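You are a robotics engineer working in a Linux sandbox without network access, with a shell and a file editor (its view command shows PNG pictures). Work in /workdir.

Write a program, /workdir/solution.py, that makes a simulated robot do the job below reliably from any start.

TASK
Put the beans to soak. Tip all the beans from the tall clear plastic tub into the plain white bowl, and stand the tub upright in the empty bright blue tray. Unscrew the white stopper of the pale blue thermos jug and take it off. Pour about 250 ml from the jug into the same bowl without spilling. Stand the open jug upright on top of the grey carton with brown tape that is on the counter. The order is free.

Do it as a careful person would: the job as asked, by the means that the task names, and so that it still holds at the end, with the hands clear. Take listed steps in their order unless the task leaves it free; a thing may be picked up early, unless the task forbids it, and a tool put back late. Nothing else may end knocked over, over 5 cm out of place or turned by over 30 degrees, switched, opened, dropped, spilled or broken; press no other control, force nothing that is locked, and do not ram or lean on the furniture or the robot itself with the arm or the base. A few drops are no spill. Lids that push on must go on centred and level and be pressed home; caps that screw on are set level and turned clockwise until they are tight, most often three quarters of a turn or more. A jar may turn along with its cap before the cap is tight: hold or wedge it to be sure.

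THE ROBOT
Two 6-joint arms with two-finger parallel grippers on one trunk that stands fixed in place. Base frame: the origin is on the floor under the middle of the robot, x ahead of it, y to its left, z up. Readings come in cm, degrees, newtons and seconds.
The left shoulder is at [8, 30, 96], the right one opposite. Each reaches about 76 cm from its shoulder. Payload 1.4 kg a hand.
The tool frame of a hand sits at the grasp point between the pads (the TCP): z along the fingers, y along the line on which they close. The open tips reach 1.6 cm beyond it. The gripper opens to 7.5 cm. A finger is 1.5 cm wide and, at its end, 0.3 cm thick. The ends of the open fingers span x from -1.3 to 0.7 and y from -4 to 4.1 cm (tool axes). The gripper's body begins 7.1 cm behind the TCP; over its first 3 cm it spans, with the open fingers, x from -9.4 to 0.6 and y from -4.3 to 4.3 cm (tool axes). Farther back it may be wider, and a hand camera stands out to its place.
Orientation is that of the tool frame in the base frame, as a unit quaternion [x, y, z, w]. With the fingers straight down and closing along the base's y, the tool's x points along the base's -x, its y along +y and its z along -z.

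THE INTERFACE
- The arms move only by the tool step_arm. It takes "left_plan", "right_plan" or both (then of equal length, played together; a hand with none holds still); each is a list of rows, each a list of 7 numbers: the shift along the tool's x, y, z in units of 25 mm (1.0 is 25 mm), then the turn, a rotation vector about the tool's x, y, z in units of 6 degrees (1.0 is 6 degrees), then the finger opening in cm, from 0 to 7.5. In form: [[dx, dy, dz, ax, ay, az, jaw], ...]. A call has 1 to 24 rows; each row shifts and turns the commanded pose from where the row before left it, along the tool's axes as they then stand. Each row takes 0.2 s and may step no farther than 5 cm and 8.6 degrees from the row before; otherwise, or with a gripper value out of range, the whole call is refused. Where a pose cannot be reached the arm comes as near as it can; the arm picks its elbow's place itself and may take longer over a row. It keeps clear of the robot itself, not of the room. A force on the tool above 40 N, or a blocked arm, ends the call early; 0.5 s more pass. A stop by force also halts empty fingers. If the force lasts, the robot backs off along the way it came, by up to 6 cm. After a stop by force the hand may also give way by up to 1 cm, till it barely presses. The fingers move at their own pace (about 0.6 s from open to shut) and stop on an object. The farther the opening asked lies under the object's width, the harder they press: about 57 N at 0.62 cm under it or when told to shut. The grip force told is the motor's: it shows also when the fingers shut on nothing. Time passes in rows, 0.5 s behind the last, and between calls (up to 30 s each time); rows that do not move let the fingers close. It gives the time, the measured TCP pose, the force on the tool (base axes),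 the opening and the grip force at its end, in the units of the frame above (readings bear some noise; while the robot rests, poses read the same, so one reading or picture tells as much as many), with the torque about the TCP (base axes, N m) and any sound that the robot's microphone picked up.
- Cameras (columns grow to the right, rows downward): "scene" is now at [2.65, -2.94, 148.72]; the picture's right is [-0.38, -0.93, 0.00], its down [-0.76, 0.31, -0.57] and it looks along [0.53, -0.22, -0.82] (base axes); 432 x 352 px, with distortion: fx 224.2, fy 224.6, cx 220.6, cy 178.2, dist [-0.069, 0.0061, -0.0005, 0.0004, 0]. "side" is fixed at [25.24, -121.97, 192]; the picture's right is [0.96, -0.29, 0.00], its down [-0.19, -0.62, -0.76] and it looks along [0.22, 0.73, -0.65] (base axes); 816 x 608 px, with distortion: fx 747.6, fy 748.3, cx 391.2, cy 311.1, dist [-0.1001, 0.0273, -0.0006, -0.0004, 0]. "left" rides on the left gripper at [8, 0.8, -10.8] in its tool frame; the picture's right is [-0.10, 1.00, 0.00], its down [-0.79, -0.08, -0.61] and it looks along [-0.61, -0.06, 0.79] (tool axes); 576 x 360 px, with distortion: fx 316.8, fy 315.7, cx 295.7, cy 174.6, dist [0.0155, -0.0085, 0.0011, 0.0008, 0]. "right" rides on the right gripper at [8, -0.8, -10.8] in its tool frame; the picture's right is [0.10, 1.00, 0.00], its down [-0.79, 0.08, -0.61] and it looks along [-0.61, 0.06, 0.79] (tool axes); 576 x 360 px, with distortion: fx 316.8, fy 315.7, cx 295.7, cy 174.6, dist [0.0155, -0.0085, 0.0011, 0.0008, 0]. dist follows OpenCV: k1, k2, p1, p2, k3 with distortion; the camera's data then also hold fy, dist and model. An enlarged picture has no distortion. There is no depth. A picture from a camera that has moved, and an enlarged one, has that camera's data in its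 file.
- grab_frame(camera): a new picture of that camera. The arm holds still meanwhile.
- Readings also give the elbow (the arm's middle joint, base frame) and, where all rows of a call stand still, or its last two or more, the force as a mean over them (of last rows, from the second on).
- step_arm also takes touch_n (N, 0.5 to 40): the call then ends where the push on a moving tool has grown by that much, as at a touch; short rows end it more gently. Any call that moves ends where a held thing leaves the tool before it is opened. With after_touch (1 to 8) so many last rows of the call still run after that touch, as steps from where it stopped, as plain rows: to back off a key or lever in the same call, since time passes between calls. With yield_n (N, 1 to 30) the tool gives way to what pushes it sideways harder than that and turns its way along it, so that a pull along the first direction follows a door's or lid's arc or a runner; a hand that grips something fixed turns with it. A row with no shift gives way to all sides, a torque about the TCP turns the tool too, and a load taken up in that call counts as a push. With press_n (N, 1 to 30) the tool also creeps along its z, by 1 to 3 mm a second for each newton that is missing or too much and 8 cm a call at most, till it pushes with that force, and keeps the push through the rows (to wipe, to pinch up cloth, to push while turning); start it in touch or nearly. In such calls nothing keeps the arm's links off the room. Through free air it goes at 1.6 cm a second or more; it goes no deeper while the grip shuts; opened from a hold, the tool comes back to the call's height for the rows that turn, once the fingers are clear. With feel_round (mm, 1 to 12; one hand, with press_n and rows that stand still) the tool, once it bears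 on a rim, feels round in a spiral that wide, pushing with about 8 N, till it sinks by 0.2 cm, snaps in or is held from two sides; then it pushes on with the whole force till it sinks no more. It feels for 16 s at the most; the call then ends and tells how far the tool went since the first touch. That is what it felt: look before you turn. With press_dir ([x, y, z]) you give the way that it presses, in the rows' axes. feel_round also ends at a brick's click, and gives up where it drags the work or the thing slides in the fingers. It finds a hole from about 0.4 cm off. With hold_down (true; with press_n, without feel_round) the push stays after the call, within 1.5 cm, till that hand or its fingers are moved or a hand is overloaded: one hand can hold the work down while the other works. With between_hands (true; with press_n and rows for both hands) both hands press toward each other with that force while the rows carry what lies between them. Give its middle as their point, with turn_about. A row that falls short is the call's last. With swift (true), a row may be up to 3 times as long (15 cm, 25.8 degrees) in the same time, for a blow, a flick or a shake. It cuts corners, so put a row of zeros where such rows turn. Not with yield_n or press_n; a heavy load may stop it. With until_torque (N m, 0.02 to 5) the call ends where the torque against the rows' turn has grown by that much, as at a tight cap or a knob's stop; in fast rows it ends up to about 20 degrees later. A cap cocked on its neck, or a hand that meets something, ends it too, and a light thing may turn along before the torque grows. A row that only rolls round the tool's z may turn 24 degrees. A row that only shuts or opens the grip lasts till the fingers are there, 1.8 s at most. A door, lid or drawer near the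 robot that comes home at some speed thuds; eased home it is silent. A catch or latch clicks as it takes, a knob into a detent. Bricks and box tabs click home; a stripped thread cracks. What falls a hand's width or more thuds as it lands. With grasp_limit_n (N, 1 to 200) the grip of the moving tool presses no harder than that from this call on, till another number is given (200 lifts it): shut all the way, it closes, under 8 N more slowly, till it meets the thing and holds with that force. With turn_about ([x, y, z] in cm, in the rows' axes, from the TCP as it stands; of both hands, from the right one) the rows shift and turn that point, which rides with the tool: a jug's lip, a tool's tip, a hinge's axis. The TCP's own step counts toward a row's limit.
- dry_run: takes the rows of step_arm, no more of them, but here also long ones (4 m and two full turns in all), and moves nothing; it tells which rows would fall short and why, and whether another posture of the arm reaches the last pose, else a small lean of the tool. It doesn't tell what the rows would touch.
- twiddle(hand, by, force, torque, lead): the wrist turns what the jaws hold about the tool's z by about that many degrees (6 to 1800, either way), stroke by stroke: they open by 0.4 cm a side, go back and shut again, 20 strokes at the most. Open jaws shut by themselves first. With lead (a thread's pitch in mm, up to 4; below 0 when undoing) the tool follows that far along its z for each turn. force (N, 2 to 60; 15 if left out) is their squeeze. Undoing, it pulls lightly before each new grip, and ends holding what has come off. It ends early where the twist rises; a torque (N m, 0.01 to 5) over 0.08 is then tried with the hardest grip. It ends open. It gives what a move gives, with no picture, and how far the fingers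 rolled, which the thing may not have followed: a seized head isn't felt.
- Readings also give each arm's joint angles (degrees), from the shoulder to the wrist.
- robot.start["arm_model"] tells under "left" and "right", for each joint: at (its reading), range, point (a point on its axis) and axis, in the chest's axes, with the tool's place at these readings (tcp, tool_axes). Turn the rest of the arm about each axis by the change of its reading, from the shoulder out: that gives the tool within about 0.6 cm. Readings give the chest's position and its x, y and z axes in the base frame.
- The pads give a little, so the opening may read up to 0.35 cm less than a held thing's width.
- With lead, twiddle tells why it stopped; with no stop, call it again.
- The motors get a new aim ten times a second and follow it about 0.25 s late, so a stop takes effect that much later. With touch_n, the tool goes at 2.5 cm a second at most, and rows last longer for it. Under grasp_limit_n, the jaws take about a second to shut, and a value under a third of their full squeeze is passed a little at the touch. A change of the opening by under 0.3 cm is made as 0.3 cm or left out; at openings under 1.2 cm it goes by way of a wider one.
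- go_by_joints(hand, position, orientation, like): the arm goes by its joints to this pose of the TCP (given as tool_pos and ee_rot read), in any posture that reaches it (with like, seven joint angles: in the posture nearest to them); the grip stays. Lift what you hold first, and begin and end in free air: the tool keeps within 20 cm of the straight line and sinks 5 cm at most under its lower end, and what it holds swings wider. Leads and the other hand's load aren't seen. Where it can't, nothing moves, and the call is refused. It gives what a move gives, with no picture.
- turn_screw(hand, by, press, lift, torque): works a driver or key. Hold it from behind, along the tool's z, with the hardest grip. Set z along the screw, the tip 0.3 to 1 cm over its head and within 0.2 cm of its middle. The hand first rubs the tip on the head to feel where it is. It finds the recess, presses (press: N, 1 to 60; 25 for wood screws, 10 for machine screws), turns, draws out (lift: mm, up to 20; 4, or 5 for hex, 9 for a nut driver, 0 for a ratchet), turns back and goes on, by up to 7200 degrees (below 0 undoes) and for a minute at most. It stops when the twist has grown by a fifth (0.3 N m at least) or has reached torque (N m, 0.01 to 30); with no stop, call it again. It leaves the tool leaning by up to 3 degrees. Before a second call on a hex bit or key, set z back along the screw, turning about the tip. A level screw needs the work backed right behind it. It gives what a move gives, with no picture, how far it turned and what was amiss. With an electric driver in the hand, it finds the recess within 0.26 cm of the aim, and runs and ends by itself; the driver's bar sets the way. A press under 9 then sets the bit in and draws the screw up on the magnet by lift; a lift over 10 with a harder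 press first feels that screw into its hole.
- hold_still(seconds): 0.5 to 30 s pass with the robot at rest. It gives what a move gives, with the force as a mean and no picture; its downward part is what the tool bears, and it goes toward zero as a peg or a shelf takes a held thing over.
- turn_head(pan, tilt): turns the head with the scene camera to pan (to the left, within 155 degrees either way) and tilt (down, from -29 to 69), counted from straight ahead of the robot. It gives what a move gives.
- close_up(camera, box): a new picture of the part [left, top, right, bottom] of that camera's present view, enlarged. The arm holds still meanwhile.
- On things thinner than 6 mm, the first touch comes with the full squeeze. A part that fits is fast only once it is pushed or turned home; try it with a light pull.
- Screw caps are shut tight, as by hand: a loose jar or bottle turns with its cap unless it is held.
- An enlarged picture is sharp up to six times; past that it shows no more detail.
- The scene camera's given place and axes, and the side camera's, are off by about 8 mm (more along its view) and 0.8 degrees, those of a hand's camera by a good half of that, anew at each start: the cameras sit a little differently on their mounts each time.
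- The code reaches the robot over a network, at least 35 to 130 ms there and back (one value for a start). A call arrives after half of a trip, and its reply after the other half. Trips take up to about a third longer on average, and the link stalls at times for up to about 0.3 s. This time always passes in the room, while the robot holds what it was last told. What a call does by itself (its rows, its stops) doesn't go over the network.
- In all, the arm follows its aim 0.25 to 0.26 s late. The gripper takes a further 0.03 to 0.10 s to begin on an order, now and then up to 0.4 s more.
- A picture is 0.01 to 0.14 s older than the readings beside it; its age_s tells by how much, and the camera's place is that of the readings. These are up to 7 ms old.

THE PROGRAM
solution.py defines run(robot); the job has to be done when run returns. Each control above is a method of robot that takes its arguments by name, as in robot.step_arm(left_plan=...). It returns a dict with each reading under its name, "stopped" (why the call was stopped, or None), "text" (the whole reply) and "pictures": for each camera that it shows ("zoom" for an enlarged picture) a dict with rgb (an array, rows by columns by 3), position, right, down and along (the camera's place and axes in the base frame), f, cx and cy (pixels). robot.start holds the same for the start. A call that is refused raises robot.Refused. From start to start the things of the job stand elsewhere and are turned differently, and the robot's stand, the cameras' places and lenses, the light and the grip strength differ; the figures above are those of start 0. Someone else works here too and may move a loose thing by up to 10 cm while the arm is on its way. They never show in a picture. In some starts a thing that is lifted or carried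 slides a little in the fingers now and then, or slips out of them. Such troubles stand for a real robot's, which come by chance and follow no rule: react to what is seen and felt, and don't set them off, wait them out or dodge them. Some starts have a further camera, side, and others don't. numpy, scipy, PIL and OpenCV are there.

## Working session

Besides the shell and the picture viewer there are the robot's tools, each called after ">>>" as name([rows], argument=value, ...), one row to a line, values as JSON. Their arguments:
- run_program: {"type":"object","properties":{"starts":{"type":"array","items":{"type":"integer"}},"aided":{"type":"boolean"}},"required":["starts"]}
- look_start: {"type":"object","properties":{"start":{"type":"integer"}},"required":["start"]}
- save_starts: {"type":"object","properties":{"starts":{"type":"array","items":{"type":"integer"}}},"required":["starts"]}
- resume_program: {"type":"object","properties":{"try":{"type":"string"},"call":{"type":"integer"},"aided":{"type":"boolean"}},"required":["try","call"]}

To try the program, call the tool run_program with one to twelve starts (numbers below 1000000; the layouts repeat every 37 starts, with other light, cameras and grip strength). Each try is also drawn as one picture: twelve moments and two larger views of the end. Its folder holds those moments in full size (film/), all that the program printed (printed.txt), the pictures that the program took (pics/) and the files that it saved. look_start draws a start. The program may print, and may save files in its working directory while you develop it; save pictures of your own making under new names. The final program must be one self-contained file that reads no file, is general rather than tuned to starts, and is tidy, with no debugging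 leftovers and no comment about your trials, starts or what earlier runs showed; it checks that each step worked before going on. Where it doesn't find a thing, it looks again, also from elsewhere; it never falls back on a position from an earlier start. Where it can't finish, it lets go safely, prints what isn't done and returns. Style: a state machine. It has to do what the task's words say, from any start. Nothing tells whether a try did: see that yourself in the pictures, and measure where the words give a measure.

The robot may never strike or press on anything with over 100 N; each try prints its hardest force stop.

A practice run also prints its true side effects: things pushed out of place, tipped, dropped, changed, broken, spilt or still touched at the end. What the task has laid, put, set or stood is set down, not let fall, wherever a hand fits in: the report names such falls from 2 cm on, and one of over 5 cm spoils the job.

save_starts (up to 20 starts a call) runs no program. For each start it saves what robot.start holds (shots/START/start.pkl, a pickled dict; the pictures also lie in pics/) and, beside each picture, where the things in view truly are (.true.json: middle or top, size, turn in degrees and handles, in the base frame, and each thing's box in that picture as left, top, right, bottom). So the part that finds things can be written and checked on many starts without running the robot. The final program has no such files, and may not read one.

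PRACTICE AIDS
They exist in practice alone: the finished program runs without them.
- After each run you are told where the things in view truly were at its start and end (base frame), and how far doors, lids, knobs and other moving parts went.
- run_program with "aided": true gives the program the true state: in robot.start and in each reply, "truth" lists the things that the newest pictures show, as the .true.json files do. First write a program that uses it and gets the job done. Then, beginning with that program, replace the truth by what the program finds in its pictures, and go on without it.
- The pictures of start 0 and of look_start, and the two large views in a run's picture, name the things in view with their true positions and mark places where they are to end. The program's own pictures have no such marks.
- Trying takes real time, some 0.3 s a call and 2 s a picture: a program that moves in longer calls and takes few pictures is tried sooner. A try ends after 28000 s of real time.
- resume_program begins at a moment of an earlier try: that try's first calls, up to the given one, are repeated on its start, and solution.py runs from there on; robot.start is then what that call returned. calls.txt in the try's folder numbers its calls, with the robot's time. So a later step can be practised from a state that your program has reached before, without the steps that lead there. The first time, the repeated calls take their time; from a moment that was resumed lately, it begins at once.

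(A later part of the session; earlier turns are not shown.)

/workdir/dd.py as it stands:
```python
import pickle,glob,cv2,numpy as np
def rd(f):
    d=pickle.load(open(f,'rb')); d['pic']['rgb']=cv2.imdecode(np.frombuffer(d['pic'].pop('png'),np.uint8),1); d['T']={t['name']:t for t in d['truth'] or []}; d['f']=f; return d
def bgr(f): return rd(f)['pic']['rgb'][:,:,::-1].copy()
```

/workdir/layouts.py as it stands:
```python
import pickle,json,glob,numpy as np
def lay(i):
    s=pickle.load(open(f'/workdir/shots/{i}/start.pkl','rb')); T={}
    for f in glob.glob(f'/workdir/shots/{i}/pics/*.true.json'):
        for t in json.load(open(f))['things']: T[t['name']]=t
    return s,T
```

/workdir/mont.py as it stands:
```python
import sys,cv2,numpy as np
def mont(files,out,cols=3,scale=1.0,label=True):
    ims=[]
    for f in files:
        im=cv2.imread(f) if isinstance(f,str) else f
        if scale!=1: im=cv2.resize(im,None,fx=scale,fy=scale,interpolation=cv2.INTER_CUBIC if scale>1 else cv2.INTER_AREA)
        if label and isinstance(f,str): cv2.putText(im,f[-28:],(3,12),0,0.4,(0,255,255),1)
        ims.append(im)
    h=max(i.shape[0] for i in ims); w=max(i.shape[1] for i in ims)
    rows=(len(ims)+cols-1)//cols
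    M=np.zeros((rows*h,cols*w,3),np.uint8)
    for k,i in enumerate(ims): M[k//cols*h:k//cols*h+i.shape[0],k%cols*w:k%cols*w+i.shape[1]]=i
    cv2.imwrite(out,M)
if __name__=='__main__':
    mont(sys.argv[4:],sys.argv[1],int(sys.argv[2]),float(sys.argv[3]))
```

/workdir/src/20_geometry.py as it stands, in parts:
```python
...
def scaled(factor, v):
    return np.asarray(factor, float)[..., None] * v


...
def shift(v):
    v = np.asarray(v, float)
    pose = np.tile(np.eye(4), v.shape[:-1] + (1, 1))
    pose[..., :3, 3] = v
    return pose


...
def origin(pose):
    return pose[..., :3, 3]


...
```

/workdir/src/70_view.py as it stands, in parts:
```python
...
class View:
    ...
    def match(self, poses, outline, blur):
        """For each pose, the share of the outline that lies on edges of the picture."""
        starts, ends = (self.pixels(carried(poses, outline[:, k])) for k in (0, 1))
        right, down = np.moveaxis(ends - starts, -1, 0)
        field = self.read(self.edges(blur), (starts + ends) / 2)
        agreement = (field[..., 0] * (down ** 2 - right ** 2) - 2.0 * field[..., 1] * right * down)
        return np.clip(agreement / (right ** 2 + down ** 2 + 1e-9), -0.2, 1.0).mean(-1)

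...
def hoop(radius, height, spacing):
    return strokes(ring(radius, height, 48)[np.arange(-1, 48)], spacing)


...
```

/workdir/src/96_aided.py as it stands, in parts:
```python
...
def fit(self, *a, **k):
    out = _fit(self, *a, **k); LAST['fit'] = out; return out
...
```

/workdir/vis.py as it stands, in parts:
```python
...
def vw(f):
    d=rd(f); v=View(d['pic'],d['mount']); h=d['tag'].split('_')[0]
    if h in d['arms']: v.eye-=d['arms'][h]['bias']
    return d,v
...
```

View /tmp/m.png

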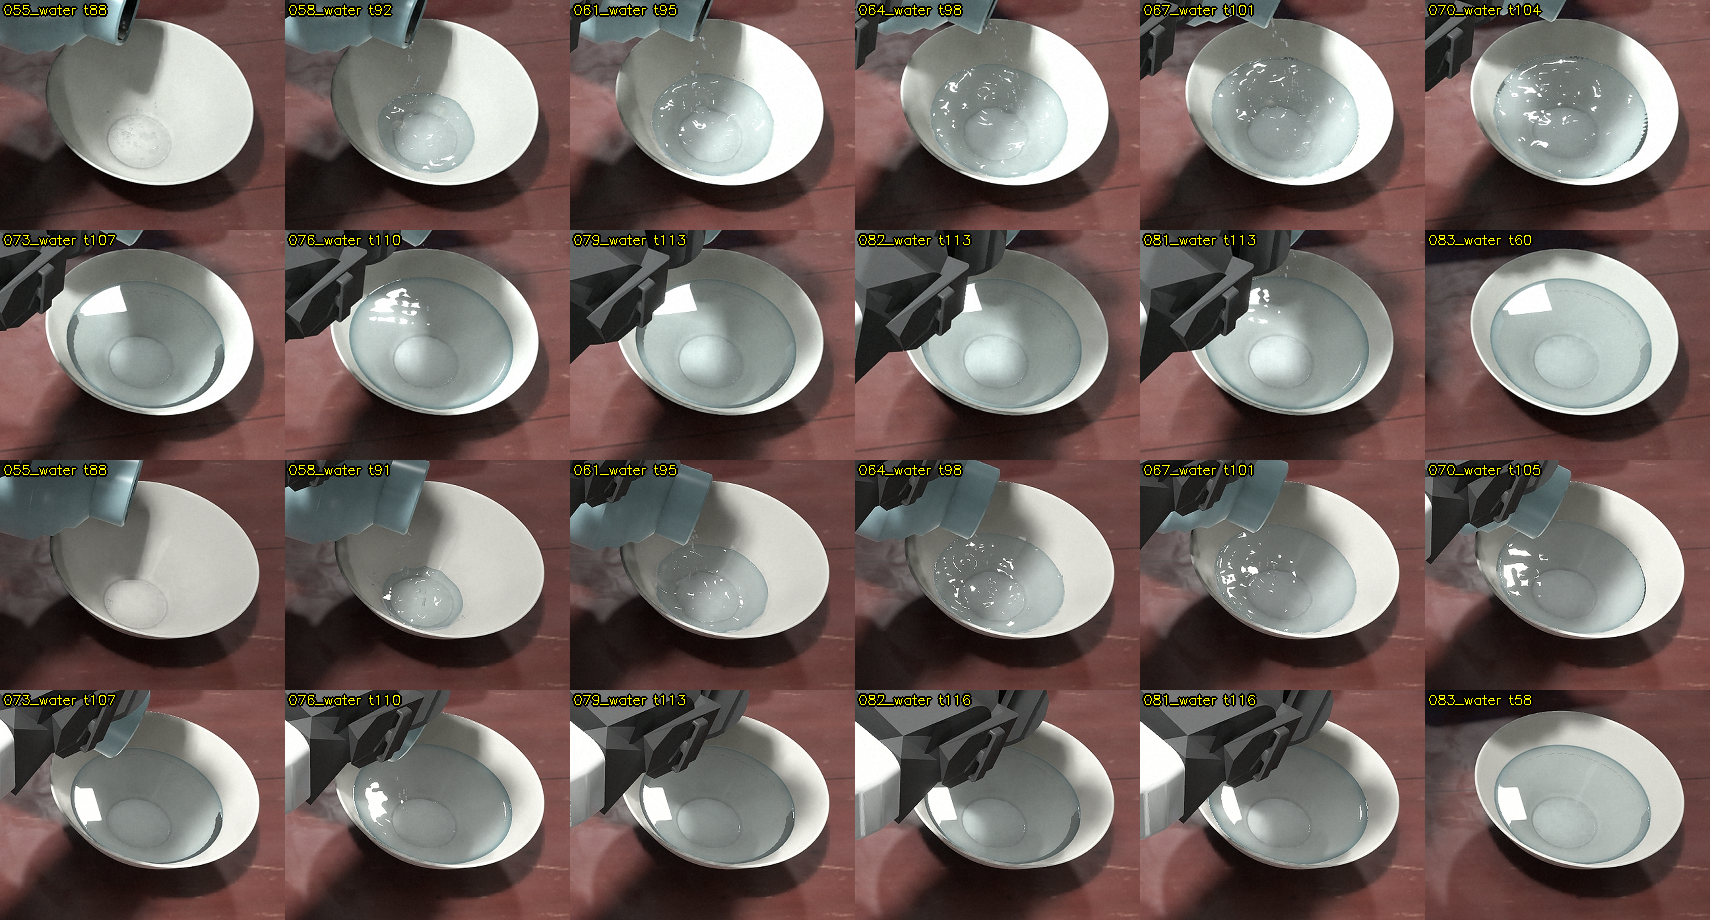

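```bash
cd /workdir && cat > t_water.py <<'E'
from vis import *
import sys
for run in sys.argv[1:]:
  fs=sorted(glob.glob(f'runs/{run}/data/*water*'))
  d,v=vw(fs[0]); P0=shift(d['things']['bowl'][0])
  P,m=v.fit(bowl_outline,P0,(1,1,0,0,0,0),8.5*Z); print(run,m,origin(P)-origin(P0))
  for f in fs[:37]:
    d,v=vw(f)
    if 'beans' in d['tag']: continue
    hs=np.arange(0,8,.05); rs=np.arange(2.5,9.2,.05)
    S=np.array([v.match(P@shift(scaled(hs,Z)),hoop(r,0,.3),1.0) for r in rs])
    S[:,hs>7.3]=0
    i,j=np.unravel_index(np.argmax(S),S.shape); o=f'{rs[i]:.2f} {hs[j]:.2f} m{S[i,j]:.2f}'
    S[abs(rs-rs[i])<.5]=0; i,j=np.unravel_index(np.argmax(S),S.shape)
    print(f[-13:-10],'t%s'%d['T'].get('thermos jug',{}).get('tilt'),o,f'| {rs[i]:.2f} {hs[j]:.2f} m{S[i,j]:.2f}',end='\n' if int(f[-13:-10])%3==1 else '    ')
E
python t_water.py 019_start4 019_start1
```

```text
019_start4 0.8554253450827166 [-0.03  0.02  0.  ]
047 t82 3.20 1.25 m0.66 | 2.65 0.00 m0.30    048 t82 3.20 1.25 m0.64 | 3.85 0.00 m0.28    049 t82 3.20 1.25 m0.69 | 3.85 0.00 m0.29
050 t85 3.20 1.25 m0.66 | 3.85 0.00 m0.29    051 t85 3.20 1.25 m0.65 | 2.65 0.00 m0.30    052 t85 3.20 1.25 m0.65 | 2.65 0.00 m0.29
053 t88 3.05 1.00 m0.60 | 3.85 0.00 m0.27    054 t88 3.20 1.25 m0.61 | 2.65 0.05 m0.35    055 t88 3.20 1.25 m0.62 | 2.65 0.05 m0.37
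056 t92 3.00 1.00 m0.53 | 8.80 7.25 m0.23    057 t92 4.35 2.45 m0.70 | 3.20 1.70 m0.52    058 t92 4.70 2.95 m0.53 | 3.20 1.70 m0.41
059 t95 4.85 2.95 m0.54 | 2.95 1.70 m0.51    060 t95 5.65 3.95 m0.59 | 3.15 2.15 m0.45    061 t95 5.90 4.10 m0.51 | 3.15 2.15 m0.45
062 t98 5.95 4.25 m0.57 | 3.05 2.10 m0.40    063 t98 6.40 4.85 m0.56 | 3.10 2.10 m0.45    064 t98 6.55 4.90 m0.62 | 3.05 2.00 m0.38
065 t101 6.60 4.95 m0.57 | 3.20 2.25 m0.50    066 t101 6.90 5.45 m0.63 | 3.25 2.50 m0.46    067 t101 7.00 5.60 m0.59 | 3.15 2.30 m0.34
068 t104 7.05 5.65 m0.60 | 3.20 2.40 m0.46    069 t104 7.20 5.80 m0.63 | 3.15 2.40 m0.36    070 t104 7.25 5.85 m0.51 | 3.15 2.40 m0.41
071 t107 7.25 5.85 m0.60 | 3.05 2.45 m0.51    072 t107 7.30 5.90 m0.58 | 3.20 2.35 m0.45    073 t107 7.40 6.10 m0.80 | 3.10 2.55 m0.58
074 t110 7.60 6.30 m0.82 | 3.20 2.70 m0.53    075 t110 7.65 6.40 m0.83 | 3.05 2.65 m0.58    076 t110 7.65 6.40 m0.83 | 3.05 2.65 m0.58
077 t113 7.65 6.40 m0.73 | 3.15 2.55 m0.56    078 t113 7.70 6.45 m0.69 | 3.15 2.55 m0.59    079 t113 7.50 6.25 m0.71 | 3.15 2.55 m0.56
080 t113 7.50 6.30 m0.66 | 3.05 2.70 m0.63    081 t113 3.05 2.70 m0.66 | 7.70 6.45 m0.64    082 t113 7.55 6.30 m0.66 | 3.05 2.70 m0.65
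083 t60 7.55 6.35 m0.90 | 3.20 2.90 m0.64    019_start1 0.7746111140122524 [-0.01 -0.    0.  ]
047 t82 3.05 0.90 m0.72 | 3.60 0.25 m0.37    048 t82 3.05 0.90 m0.71 | 3.60 0.25 m0.37    049 t82 3.05 0.90 m0.71 | 3.60 0.25 m0.38
050 t85 3.05 0.90 m0.73 | 3.60 0.20 m0.39    051 t85 3.05 0.90 m0.73 | 3.60 0.20 m0.39    052 t85 3.05 0.90 m0.75 | 3.60 0.20 m0.39
053 t88 3.05 0.90 m0.74 | 3.60 0.20 m0.36    054 t88 3.05 0.90 m0.74 | 3.60 0.20 m0.36    055 t88 3.05 0.90 m0.72 | 3.60 0.20 m0.36
056 t92 3.00 0.85 m0.67 | 3.60 0.20 m0.33    057 t91 3.25 1.00 m0.46 | 3.80 1.50 m0.46    058 t91 3.00 1.20 m0.60 | 3.95 1.75 m0.56
059 t95 4.10 2.00 m0.52 | 3.05 1.30 m0.47    060 t95 5.10 3.25 m0.75 | 3.10 1.95 m0.42    061 t95 5.45 3.65 m0.61 | 3.15 1.85 m0.36
062 t98 5.50 3.65 m0.63 | 3.15 2.05 m0.44    063 t98 6.00 4.35 m0.62 | 3.15 2.05 m0.34    064 t98 6.20 4.55 m0.63 | 3.10 2.05 m0.42
065 t101 6.25 4.70 m0.62 | 3.20 2.05 m0.41    066 t101 6.60 5.00 m0.63 | 3.15 2.20 m0.41    067 t101 6.65 5.20 m0.63 | 3.10 2.30 m0.46
068 t105 6.80 5.05 m0.62 | 3.05 2.20 m0.44    069 t105 6.95 5.30 m0.53 | 3.20 2.30 m0.47    070 t105 7.00 5.45 m0.65 | 3.25 2.60 m0.61
071 t107 7.05 5.40 m0.62 | 3.20 2.55 m0.46    072 t107 7.10 5.55 m0.67 | 3.10 2.45 m0.48    073 t107 7.15 5.70 m0.77 | 3.05 2.45 m0.62
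074 t110 7.30 5.95 m0.66 | 3.10 2.45 m0.50    075 t110 7.35 6.00 m0.66 | 3.05 2.50 m0.63    076 t110 7.40 6.05 m0.67 | 3.05 2.55 m0.62
077 t114 3.05 2.55 m0.65 | 7.40 6.05 m0.61    078 t113 3.05 2.55 m0.67 | 7.45 6.10 m0.61    079 t113 3.05 2.55 m0.67 | 7.30 5.90 m0.67
080 t116 3.05 2.55 m0.56 | 7.45 6.10 m0.53    081 t116 3.05 2.60 m0.66 | 7.45 6.15 m0.52    082 t116 3.05 2.55 m0.66 | 7.30 5.95 m0.57
083 t58 7.30 6.00 m0.84 | 3.20 2.80 m0.67    
```

```bash
cd /workdir && ls && wc -l src/* && cat build.sh && cat src/10_head.py src/20_geometry.py src/30_room.py src/40_linkage.py
```

```text
__pycache__
build.sh
dd.py
dev.py
fake.py
layouts.py
lg.py
mont.py
old
pics
runs
shots
solution.py
src
start0
summ.py
t_fing.py
t_knob.py
t_plan.py
t_shape.py
t_tub.py
t_tub2.py
t_unfold.py
t_water.py
t_wide.py
vis.py
   38 src/10_head.py
  125 src/20_geometry.py
   88 src/30_room.py
  136 src/40_linkage.py
  199 src/50_plans.py
  149 src/60_arm.py
  126 src/70_view.py
  156 src/72_models.py
  109 src/74_eyes.py
  250 src/80_job.py
    9 src/95_truth.py
  104 src/96_aided.py
   36 src/97_exp.py
   94 src/kin.py
 1619 total
#!/bin/bash
cd /workdir; cat $(for n in "$@"; do ls src/${n}_*.py; done) > solution.py; python -m py_compile solution.py && wc -l solution.py
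"""Put the beans to soak.

The left hand turns the thermos jug by its stopper and then holds it by its handle, while the right
hand unscrews the stopper and sets it down. The left hand pours until the head camera sees 250 ml in
the bowl and stands the jug on the carton. The right hand tips the beans in and stands the tub in
the tray.

Lengths are in cm, angles in degrees, forces in newtons. Poses are 4 x 4 matrices in the base frame;
most functions take stacks of them, so that many ways to move are weighed at once.
"""
import math
from dataclasses import dataclass, replace

import cv2
import numpy as np
from scipy.spatial.transform import Rotation

COUNTER = 85.0
COUNTER_EDGE = 28.0

# Round things as (radius, height) profiles over their foot.
JUG_PROFILE = [(6.5, 0.0), (6.5, 17.0), (3.2, 21.7), (3.2, 24.2)]
JUG_LIP = (4.0, 0.0, 24.2)
HANDLE_REACH, HANDLE_RADIUS, HANDLE_LOW, HANDLE_HIGH = 11.65, 0.85, 6.5, 16.2
KNOB_RADIUS, KNOB_TOP = 1.8, 26.6
STOPPER_RADIUS, STOPPER_HEIGHT = 2.45, 4.6
TUB_PROFILE = [(3.1, 0.0), (3.8, 11.0)]
BOWL_RADIUS, BOWL_HEIGHT = 9.5, 8.5
CARTON_SIZE, TAPE_WIDTH = (26.0, 16.0, 9.0), 4.8
TRAY_SIZE, TRAY_FLOOR = (24.3, 31.4, 7.5), (17.9, 25.0, 0.3)

WANTED_ML = 250.0


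class Setback(Exception):
    """A step did not work out; the state machine decides what to try next."""


# ---------------------------------------------------------------- geometry

X, Y, Z = np.eye(3)


def vector(x, y, z):
    return np.stack(np.broadcast_arrays(x, y, z), -1).astype(float)


def heading(deg):
    return vector(np.cos(np.radians(deg)), np.sin(np.radians(deg)), 0.0)


def bearing(v):
    return np.degrees(np.arctan2(v[..., 1], v[..., 0]))


def wrap(deg):
    return (deg + 180.0) % 360.0 - 180.0


def length(v):
    return np.linalg.norm(v, axis=-1)


def dot(a, b):
    return np.sum(a * b, axis=-1)


def scaled(factor, v):
    return np.asarray(factor, float)[..., None] * v


def grid(*axes):
    """Every combination of the values, as one flat array for each axis."""
    return [a.ravel() for a in np.meshgrid(*axes, indexing="ij")]


def shift(v):
    v = np.asarray(v, float)
    pose = np.tile(np.eye(4), v.shape[:-1] + (1, 1))
    pose[..., :3, 3] = v
    return pose


def twist(v):
    v = np.asarray(v, float)
    pose = np.tile(np.eye(4), v.shape[:-1] + (1, 1))
    turns = Rotation.from_rotvec(v.reshape(-1, 3), degrees=True).as_matrix()
    pose[..., :3, :3] = turns.reshape(v.shape[:-1] + (3, 3))
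    return pose


def spin(axis, deg):
    return twist(scaled(deg, axis))


def aim(point, yaw, pitch):
    """A tool pose with the fingers along yaw, pitch degrees downward, and the camera underneath."""
    return shift(point) @ spin(Z, yaw) @ spin(Y, 90.0 + np.asarray(pitch))


def origin(pose):
    return pose[..., :3, 3]


def rotvec(pose):
    turns = Rotation.from_matrix(pose[..., :3, :3].reshape(-1, 3, 3))
    return turns.as_rotvec(degrees=True).reshape(pose.shape[:-2] + (3,))


def inverse(pose):
    return np.linalg.inv(pose)


def carried(pose, points):
    """The points (n x 3) of a body that stands at each of the poses."""
    return points @ np.swapaxes(pose[..., :3, :3], -1, -2) + origin(pose)[..., None, :]


def placed(pose, point):
    return pose[..., :3, :3] @ point + origin(pose)


def yaw_of(tool):
    return bearing(tool[..., :3, 1]) - 90.0


def backed(tool, back, up=0.0):
    """The tool pose drawn back level, and raised."""
    return shift(scaled(up, Z) - scaled(back, heading(yaw_of(tool)))) @ tool


def blend(a, b, t):
    """Poses on the straight way from a to b, at the fractions t."""
    a, b = a[..., None, :, :], b[..., None, :, :]
    poses = a @ twist(scaled(t, rotvec(inverse(a) @ b)))
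    poses[..., :3, 3] = origin(a) + scaled(t, origin(b) - origin(a))
    return poses


def fractions(n):
    return np.arange(1, n + 1) / n


def steps_between(a, b, cm, deg):
    return max(1, math.ceil(max(length(origin(b) - origin(a)) / cm, length(rotvec(inverse(a) @ b)) / deg)))


def ring(radius, height, n=12):
    return radius * heading(np.arange(n) * 360.0 / n) + height * Z


def radius_at(profile, height):
    radii, heights = np.transpose(profile)
    return np.interp(height, heights, radii)


def skin(profile, spacing=3.0):
    """Points all over a round thing."""
    top = profile[-1][1]
    heights = np.linspace(0.0, top, math.ceil(top / spacing) + 1)
    return np.vstack([ring(radius_at(profile, h), h, 8) for h in heights])


# ---------------------------------------------------------------- the things and the room they take

@dataclass
class Thing:
    """Where a thing's foot stands. The jug's yaw is the way its spout points, opposite the handle."""
    at: np.ndarray
    yaw: float = 0.0

    @property
    def pose(self):
        return shift(self.at) @ spin(Z, self.yaw)


def solid(middle, low, high, radius=0.0, half=(0.0, 0.0), yaw=0.0):
    """An upright box with rounded edges; with a radius alone, a cylinder."""
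    return [middle[0], middle[1], low, high, radius, half[0], half[1], math.radians(yaw)]


def solids_of(name, thing):
    at, foot, ahead = thing.at, thing.at[2], heading(thing.yaw)
    if name == "jug":
        return [solid(at, foot, foot + 19.0, 6.5), solid(at, foot, foot + 24.2, 4.5),
                solid(at, foot, foot + KNOB_TOP, STOPPER_RADIUS),
                solid(at - 9.0 * ahead, foot + 5.6, foot + 17.1, HANDLE_RADIUS, (2.65, 0.0), thing.yaw)]
    if name == "carton":
        return [solid(at, foot, foot + CARTON_SIZE[2], half=np.divide(CARTON_SIZE[:2], 2), yaw=thing.yaw)]
    if name == "tray":
        walls = []
        for side in range(4):
            outer, inner, span = TRAY_SIZE[side % 2] / 2, TRAY_FLOOR[side % 2] / 2, TRAY_SIZE[1 - side % 2] / 2
            yaw = thing.yaw + 90.0 * side
            walls.append(solid(at + (0.75 * outer + 0.25 * inner) * heading(yaw), foot, foot + TRAY_SIZE[2],
                               half=((outer - inner) / 4, span), yaw=yaw))
        return walls
    radius, height = {"bowl": (BOWL_RADIUS, BOWL_HEIGHT), "tub": TUB_PROFILE[-1],
                      "stopper": (STOPPER_RADIUS, STOPPER_HEIGHT)}[name]
    return [solid(at, foot, foot + height, radius)]


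def gap(points, solids):
    """How far each point is from the nearest of the solids; below zero inside one."""
    x, y, z = np.moveaxis(np.asarray(points, np.float32), -1, 0)
    nearest = np.full(x.shape, 99.0, np.float32)
    for mx, my, low, high, radius, hx, hy, yaw in np.asarray(solids, np.float32).reshape(-1, 8):
        u = abs((x - mx) * np.cos(yaw) + (y - my) * np.sin(yaw)) - hx
        v = abs((y - my) * np.cos(yaw) - (x - mx) * np.sin(yaw)) - hy
        side = np.sqrt(np.maximum(u, 0) ** 2 + np.maximum(v, 0) ** 2) + np.minimum(np.maximum(u, v), 0) - radius
        over = np.maximum(low - z, z - high)
        away = np.sqrt(np.maximum(side, 0) ** 2 + np.maximum(over, 0) ** 2) + np.minimum(np.maximum(side, over), 0)
        nearest = np.minimum(nearest, away)
    return nearest


FURNITURE = [solid((70.0, 0.0), 0.0, COUNTER, half=(45.0, 150.0))]
TRUNK = [solid((3.0, 0.0), 0.0, 86.5, half=(12.5, 42.5)), solid((-5.0, 0.0), 0.0, 160.0, 3.0)]
ARM_BASES = [solid((6.0, y), 0.0, 100.0, 6.0) for y in (-30.0, 30.0)]

JUG_POINTS = np.vstack([skin(JUG_PROFILE), [JUG_LIP],
                        vector(*grid([-HANDLE_REACH - HANDLE_RADIUS, -9.0], [0.0], [5.6, 11.0, 17.1]))])
TUB_POINTS = skin(TUB_PROFILE)
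STOPPER_POINTS = skin([(STOPPER_RADIUS, 0.0), (STOPPER_RADIUS, STOPPER_HEIGHT)])


def hand_points(jaw):
    """Points on the fingers, the gripper's body and the camera, in the tool frame."""
    half = jaw / 2
    outline = [(0.7, half + 0.3, 1.6), (-0.7, half + 0.3, 1.6), (0.7, half + 0.9, -1.5), (-3.3, half + 0.9, -1.5),
               (0.7, half + 1.5, -4.3), (-5.8, half + 1.5, -4.3), (0.7, 4.3, -7.1), (-4.4, 4.3, -7.1),
               (-9.4, 4.3, -7.1), (0.7, 4.3, -10.1), (-4.4, 4.3, -10.1), (-9.4, 4.3, -10.1), (0.7, 1.4, -7.1),
               (9.7, 2.9, -9.5), (11.1, 2.9, -11.3), (7.8, 2.9, -13.9), (5.0, 2.0, -12.5)]
    return np.vstack([outline, np.multiply(outline, (1.0, -1.0, 1.0))])


@dataclass
class Load:
    """What a hand holds: the thing's pose in the tool frame, its points, its weight and where that acts."""
    pose: np.ndarray
    points: np.ndarray
    weight: float = 0.0
    centre: tuple = (0.0, 0.0, 0.0)

    def tool_at(self, pose):
        return pose @ inverse(self.pose)


NO_LOAD = Load(np.eye(4), np.zeros((0, 3)))


# ---------------------------------------------------------------- the arm's build, and planning with it

UPPER_ARM, FOREARM, FOREARM_BEND, WRIST, HAND, CRANK = 26.4, 25.22, 13.76, 7.42, 16.6, 4.45
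JOINT_LOW = np.array([-148.0, -88.0, FOREARM_BEND + 6.0, -88.0, 2.0, -118.0])
JOINT_HIGH = np.array([173.0, 118.0, 175.0, 88.0, 178.0, 118.0])
STIFFNESS = np.array([80.0, 80.0, 80.0, 12.0, 12.0, 12.0])     # N m per radian
LINK_RADIUS = 3.5


def shortfall(value, wanted):
    return np.maximum(1.0 - value / wanted, 0.0) ** 2


class Linkage:
    """Kinematics of one arm, and the cost of moving it through given poses."""

    def __init__(self, hand):
        self.hand = hand
        self.side = 1.0 if hand == "left" else -1.0
        self.root = np.array([6.0, 30.0 * self.side, 96.0])

    def solve(self, tool):
        """Joint angles for tool poses; out of reach, the elbow comes out a little beyond its limit."""
        x, z = tool[..., :3, 0], tool[..., :3, 2]
        hub = origin(tool) - HAND * z - CRANK * x - self.root
        yaw = bearing(hub)
        out, across = heading(yaw), heading(yaw + 90.0)
        pitch = (np.arctan2(dot(z, out), z[..., 2]) + np.pi / 2) % (2 * np.pi) - np.pi / 2
        far, high = dot(hub, out) - 2.0 - WRIST * np.sin(pitch), hub[..., 2] - WRIST * np.cos(pitch)
        fold = np.clip((far ** 2 + high ** 2 - UPPER_ARM ** 2 - FOREARM ** 2) / (2 * UPPER_ARM * FOREARM), -1, 0.9946)
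        bend = np.arccos(fold)
        lean = np.arctan2(far, high) - np.arctan2(FOREARM * np.sin(bend), UPPER_ARM + FOREARM * fold)
        level = np.cross(across, scaled(np.sin(pitch), out) + scaled(np.cos(pitch), Z))
        roll = np.degrees(np.arctan2(dot(np.cross(level, x), z), dot(level, x)))
        swing = np.degrees(np.arcsin(np.clip(dot(z, across), -1, 1)))
        shoulder, elbow = np.degrees(lean), np.degrees(bend) + FOREARM_BEND
        return np.stack([-self.side * yaw, shoulder, elbow, wrap(np.degrees(pitch) - shoulder - elbow),
                         90.0 + self.side * swing, -self.side * roll], -1)

    def place(self, q):
        """The tool's pose at these joint angles, with a point on each joint's axis and the axis itself."""
        q = np.moveaxis(q, -1, 0)
        plane = spin(Z, -self.side * q[0])
        out, across = plane[..., :3, 0], plane[..., :3, 1]

        def along(deg):
            return scaled(np.sin(np.radians(deg)), out) + scaled(np.cos(np.radians(deg)), Z)

        shoulder = self.root + 2.0 * out
        elbow = shoulder + UPPER_ARM * along(q[1])
        wrist = elbow + FOREARM * along(q[1] + q[2] - FOREARM_BEND)
        hub = wrist + WRIST * along(q[1] + q[2] + q[3])
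        link = shift(hub) @ plane @ spin(Y, q[1] + q[2] + q[3])
        tool = link @ spin(X, -self.side * (q[4] - 90.0)) @ spin(Z, -self.side * q[5]) @ shift((CRANK, 0.0, HAND))
        points = np.stack(np.broadcast_arrays(self.root, shoulder, elbow, wrist, hub, hub), -2)
        axes = np.stack(np.broadcast_arrays(-self.side * Z, across, across, across, -self.side * link[..., :3, 0],
                                            -self.side * tool[..., :3, 2]), -2)
        return tool, points, axes

    def sag(self, q, load):
        """How far the soft joints give under each newton of the load's weight."""
        tool, points, axes = self.place(q)
        centre = carried(tool @ load.pose, np.array([load.centre]))
        return np.degrees(dot(axes, np.cross((centre - points) / 100.0, Z)) / STIFFNESS)

    def links(self, q):
        """Middles of the balls that enclose the arm from the elbow to the gripper's body."""
        tool, points, axes = self.place(q)
        elbow, wrist, hub = points[..., 2, :], points[..., 3, :], points[..., 4, :]
        motor = hub + 6.0 * self.side * axes[..., 4, :]
        forearm = [elbow + t * (wrist - elbow) for t in np.linspace(0.0, 1.0, 5)]
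        return np.stack(forearm + [hub, motor, hub + 4.0 * tool[..., :3, 2]], -2)

    def as_solids(self, tool, jaw):
        balls = [(p, LINK_RADIUS) for p in self.links(self.solve(tool))]
        balls += [(p, 1.0) for p in carried(tool, hand_points(jaw))]
        return [solid(p, p[2] - r, p[2] + r, r) for p, r in balls]

    def clearance(self, tools, solids, jaw, load=NO_LOAD):
        """The least gap of arm, hand and load from the solids, at each pose."""
        points = np.vstack([hand_points(jaw), carried(load.pose, load.points)])
        hand = gap(carried(tools, points), solids + TRUNK + ARM_BASES).min(-1)
        return np.minimum(hand, gap(self.links(self.solve(tools)), solids + TRUNK).min(-1) - LINK_RADIUS)

    def strain(self, tools, load=NO_LOAD):
        """A cost for each pose: zero in comfort, 1 at a joint's limit, infinite beyond."""
        q = self.solve(tools)
        sag = self.sag(q, load) * load.weight if load.weight else np.zeros(6)
        slack = np.minimum(np.minimum(q, q + sag) - JOINT_LOW, JOINT_HIGH - np.maximum(q, q + sag)).min(-1)
        spare_reach = (UPPER_ARM + FOREARM) * (1.0 - np.cos(np.radians(q[..., 2] - FOREARM_BEND) / 2))
        return np.where(slack > 0, np.maximum(shortfall(slack, 18.0), shortfall(spare_reach, 3.0)), np.inf)

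    def cost(self, paths, solids, jaw, load=NO_LOAD, margin=3.0, least=0.5):
        """A cost for each path (a row of tool poses): its worst strain and its narrowest gap."""
        cost = self.strain(paths, load).max(-1)
        fit = np.isfinite(cost)
        if fit.any():
            room = self.clearance(paths[fit], solids, jaw, load).min(-1)
            cost[fit] += np.where(room > least, 2.0 * shortfall(room, margin), np.inf)
        return cost

    def sweep(self, a, b, n):
        """Poses from a to b that swing round the arm's root."""
        turns = [bearing(origin(pose) - self.root) for pose in (a, b)]
        flat = [spin(Z, -turn) @ shift(-self.root) @ pose for turn, pose in zip(turns, (a, b))]
        t = fractions(n)
        return shift(self.root) @ spin(Z, scaled(turns[0], 1 - t) + scaled(turns[1], t)) @ blend(*flat, t)

    def route(self, a, b, solids, jaw, load=NO_LOAD):
        """A clear way from a to b: up and in as far as needed, across, and out and down."""
        def stations(pose):
            rise, draw = grid([0.0, 3.0, 7.0, 12.0, 18.0, 26.0], [0.0, 8.0, 18.0])
            return shift(scaled(rise, Z) - scaled(draw, heading(bearing(origin(pose) - self.root)))) @ pose

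        def toll(legs, least):
            strain = self.strain(legs, load).max(-1)
            room = self.clearance(legs, solids, jaw, load)
            way = length(np.diff(origin(legs), axis=-2)).sum(-1)
            return strain + way / 40.0 + np.where(room.min(-1) > least, 6.0 * shortfall(room, 5.0).mean(-1), np.inf)

        least = np.minimum(self.clearance(np.stack([a, b]), solids, jaw, load) - 0.4, 1.5)
        first, last = stations(a), stations(b)
        leave, arrive = toll(self.sweep(a, first, 5), least[0]), toll(self.sweep(b, last, 5), least[1])
        i, j = grid(np.flatnonzero(np.isfinite(leave)), np.flatnonzero(np.isfinite(arrive)))
        costs = leave[i] + arrive[j] + toll(self.sweep(first[i], last[j], 14), least.min()) if len(i) else []
        best = cheapest(costs, f"no clear way for the {self.hand} arm")
        stops = [a, first[i[best]], last[j[best]], b]
        return np.concatenate([self.sweep(p, q, steps_between(p, q, 2.0, 4.0)) for p, q in zip(stops, stops[1:])])


def cheapest(costs, complaint):
    if not np.isfinite(costs).any():
        raise Setback(complaint)
    return int(np.argmin(costs))
```

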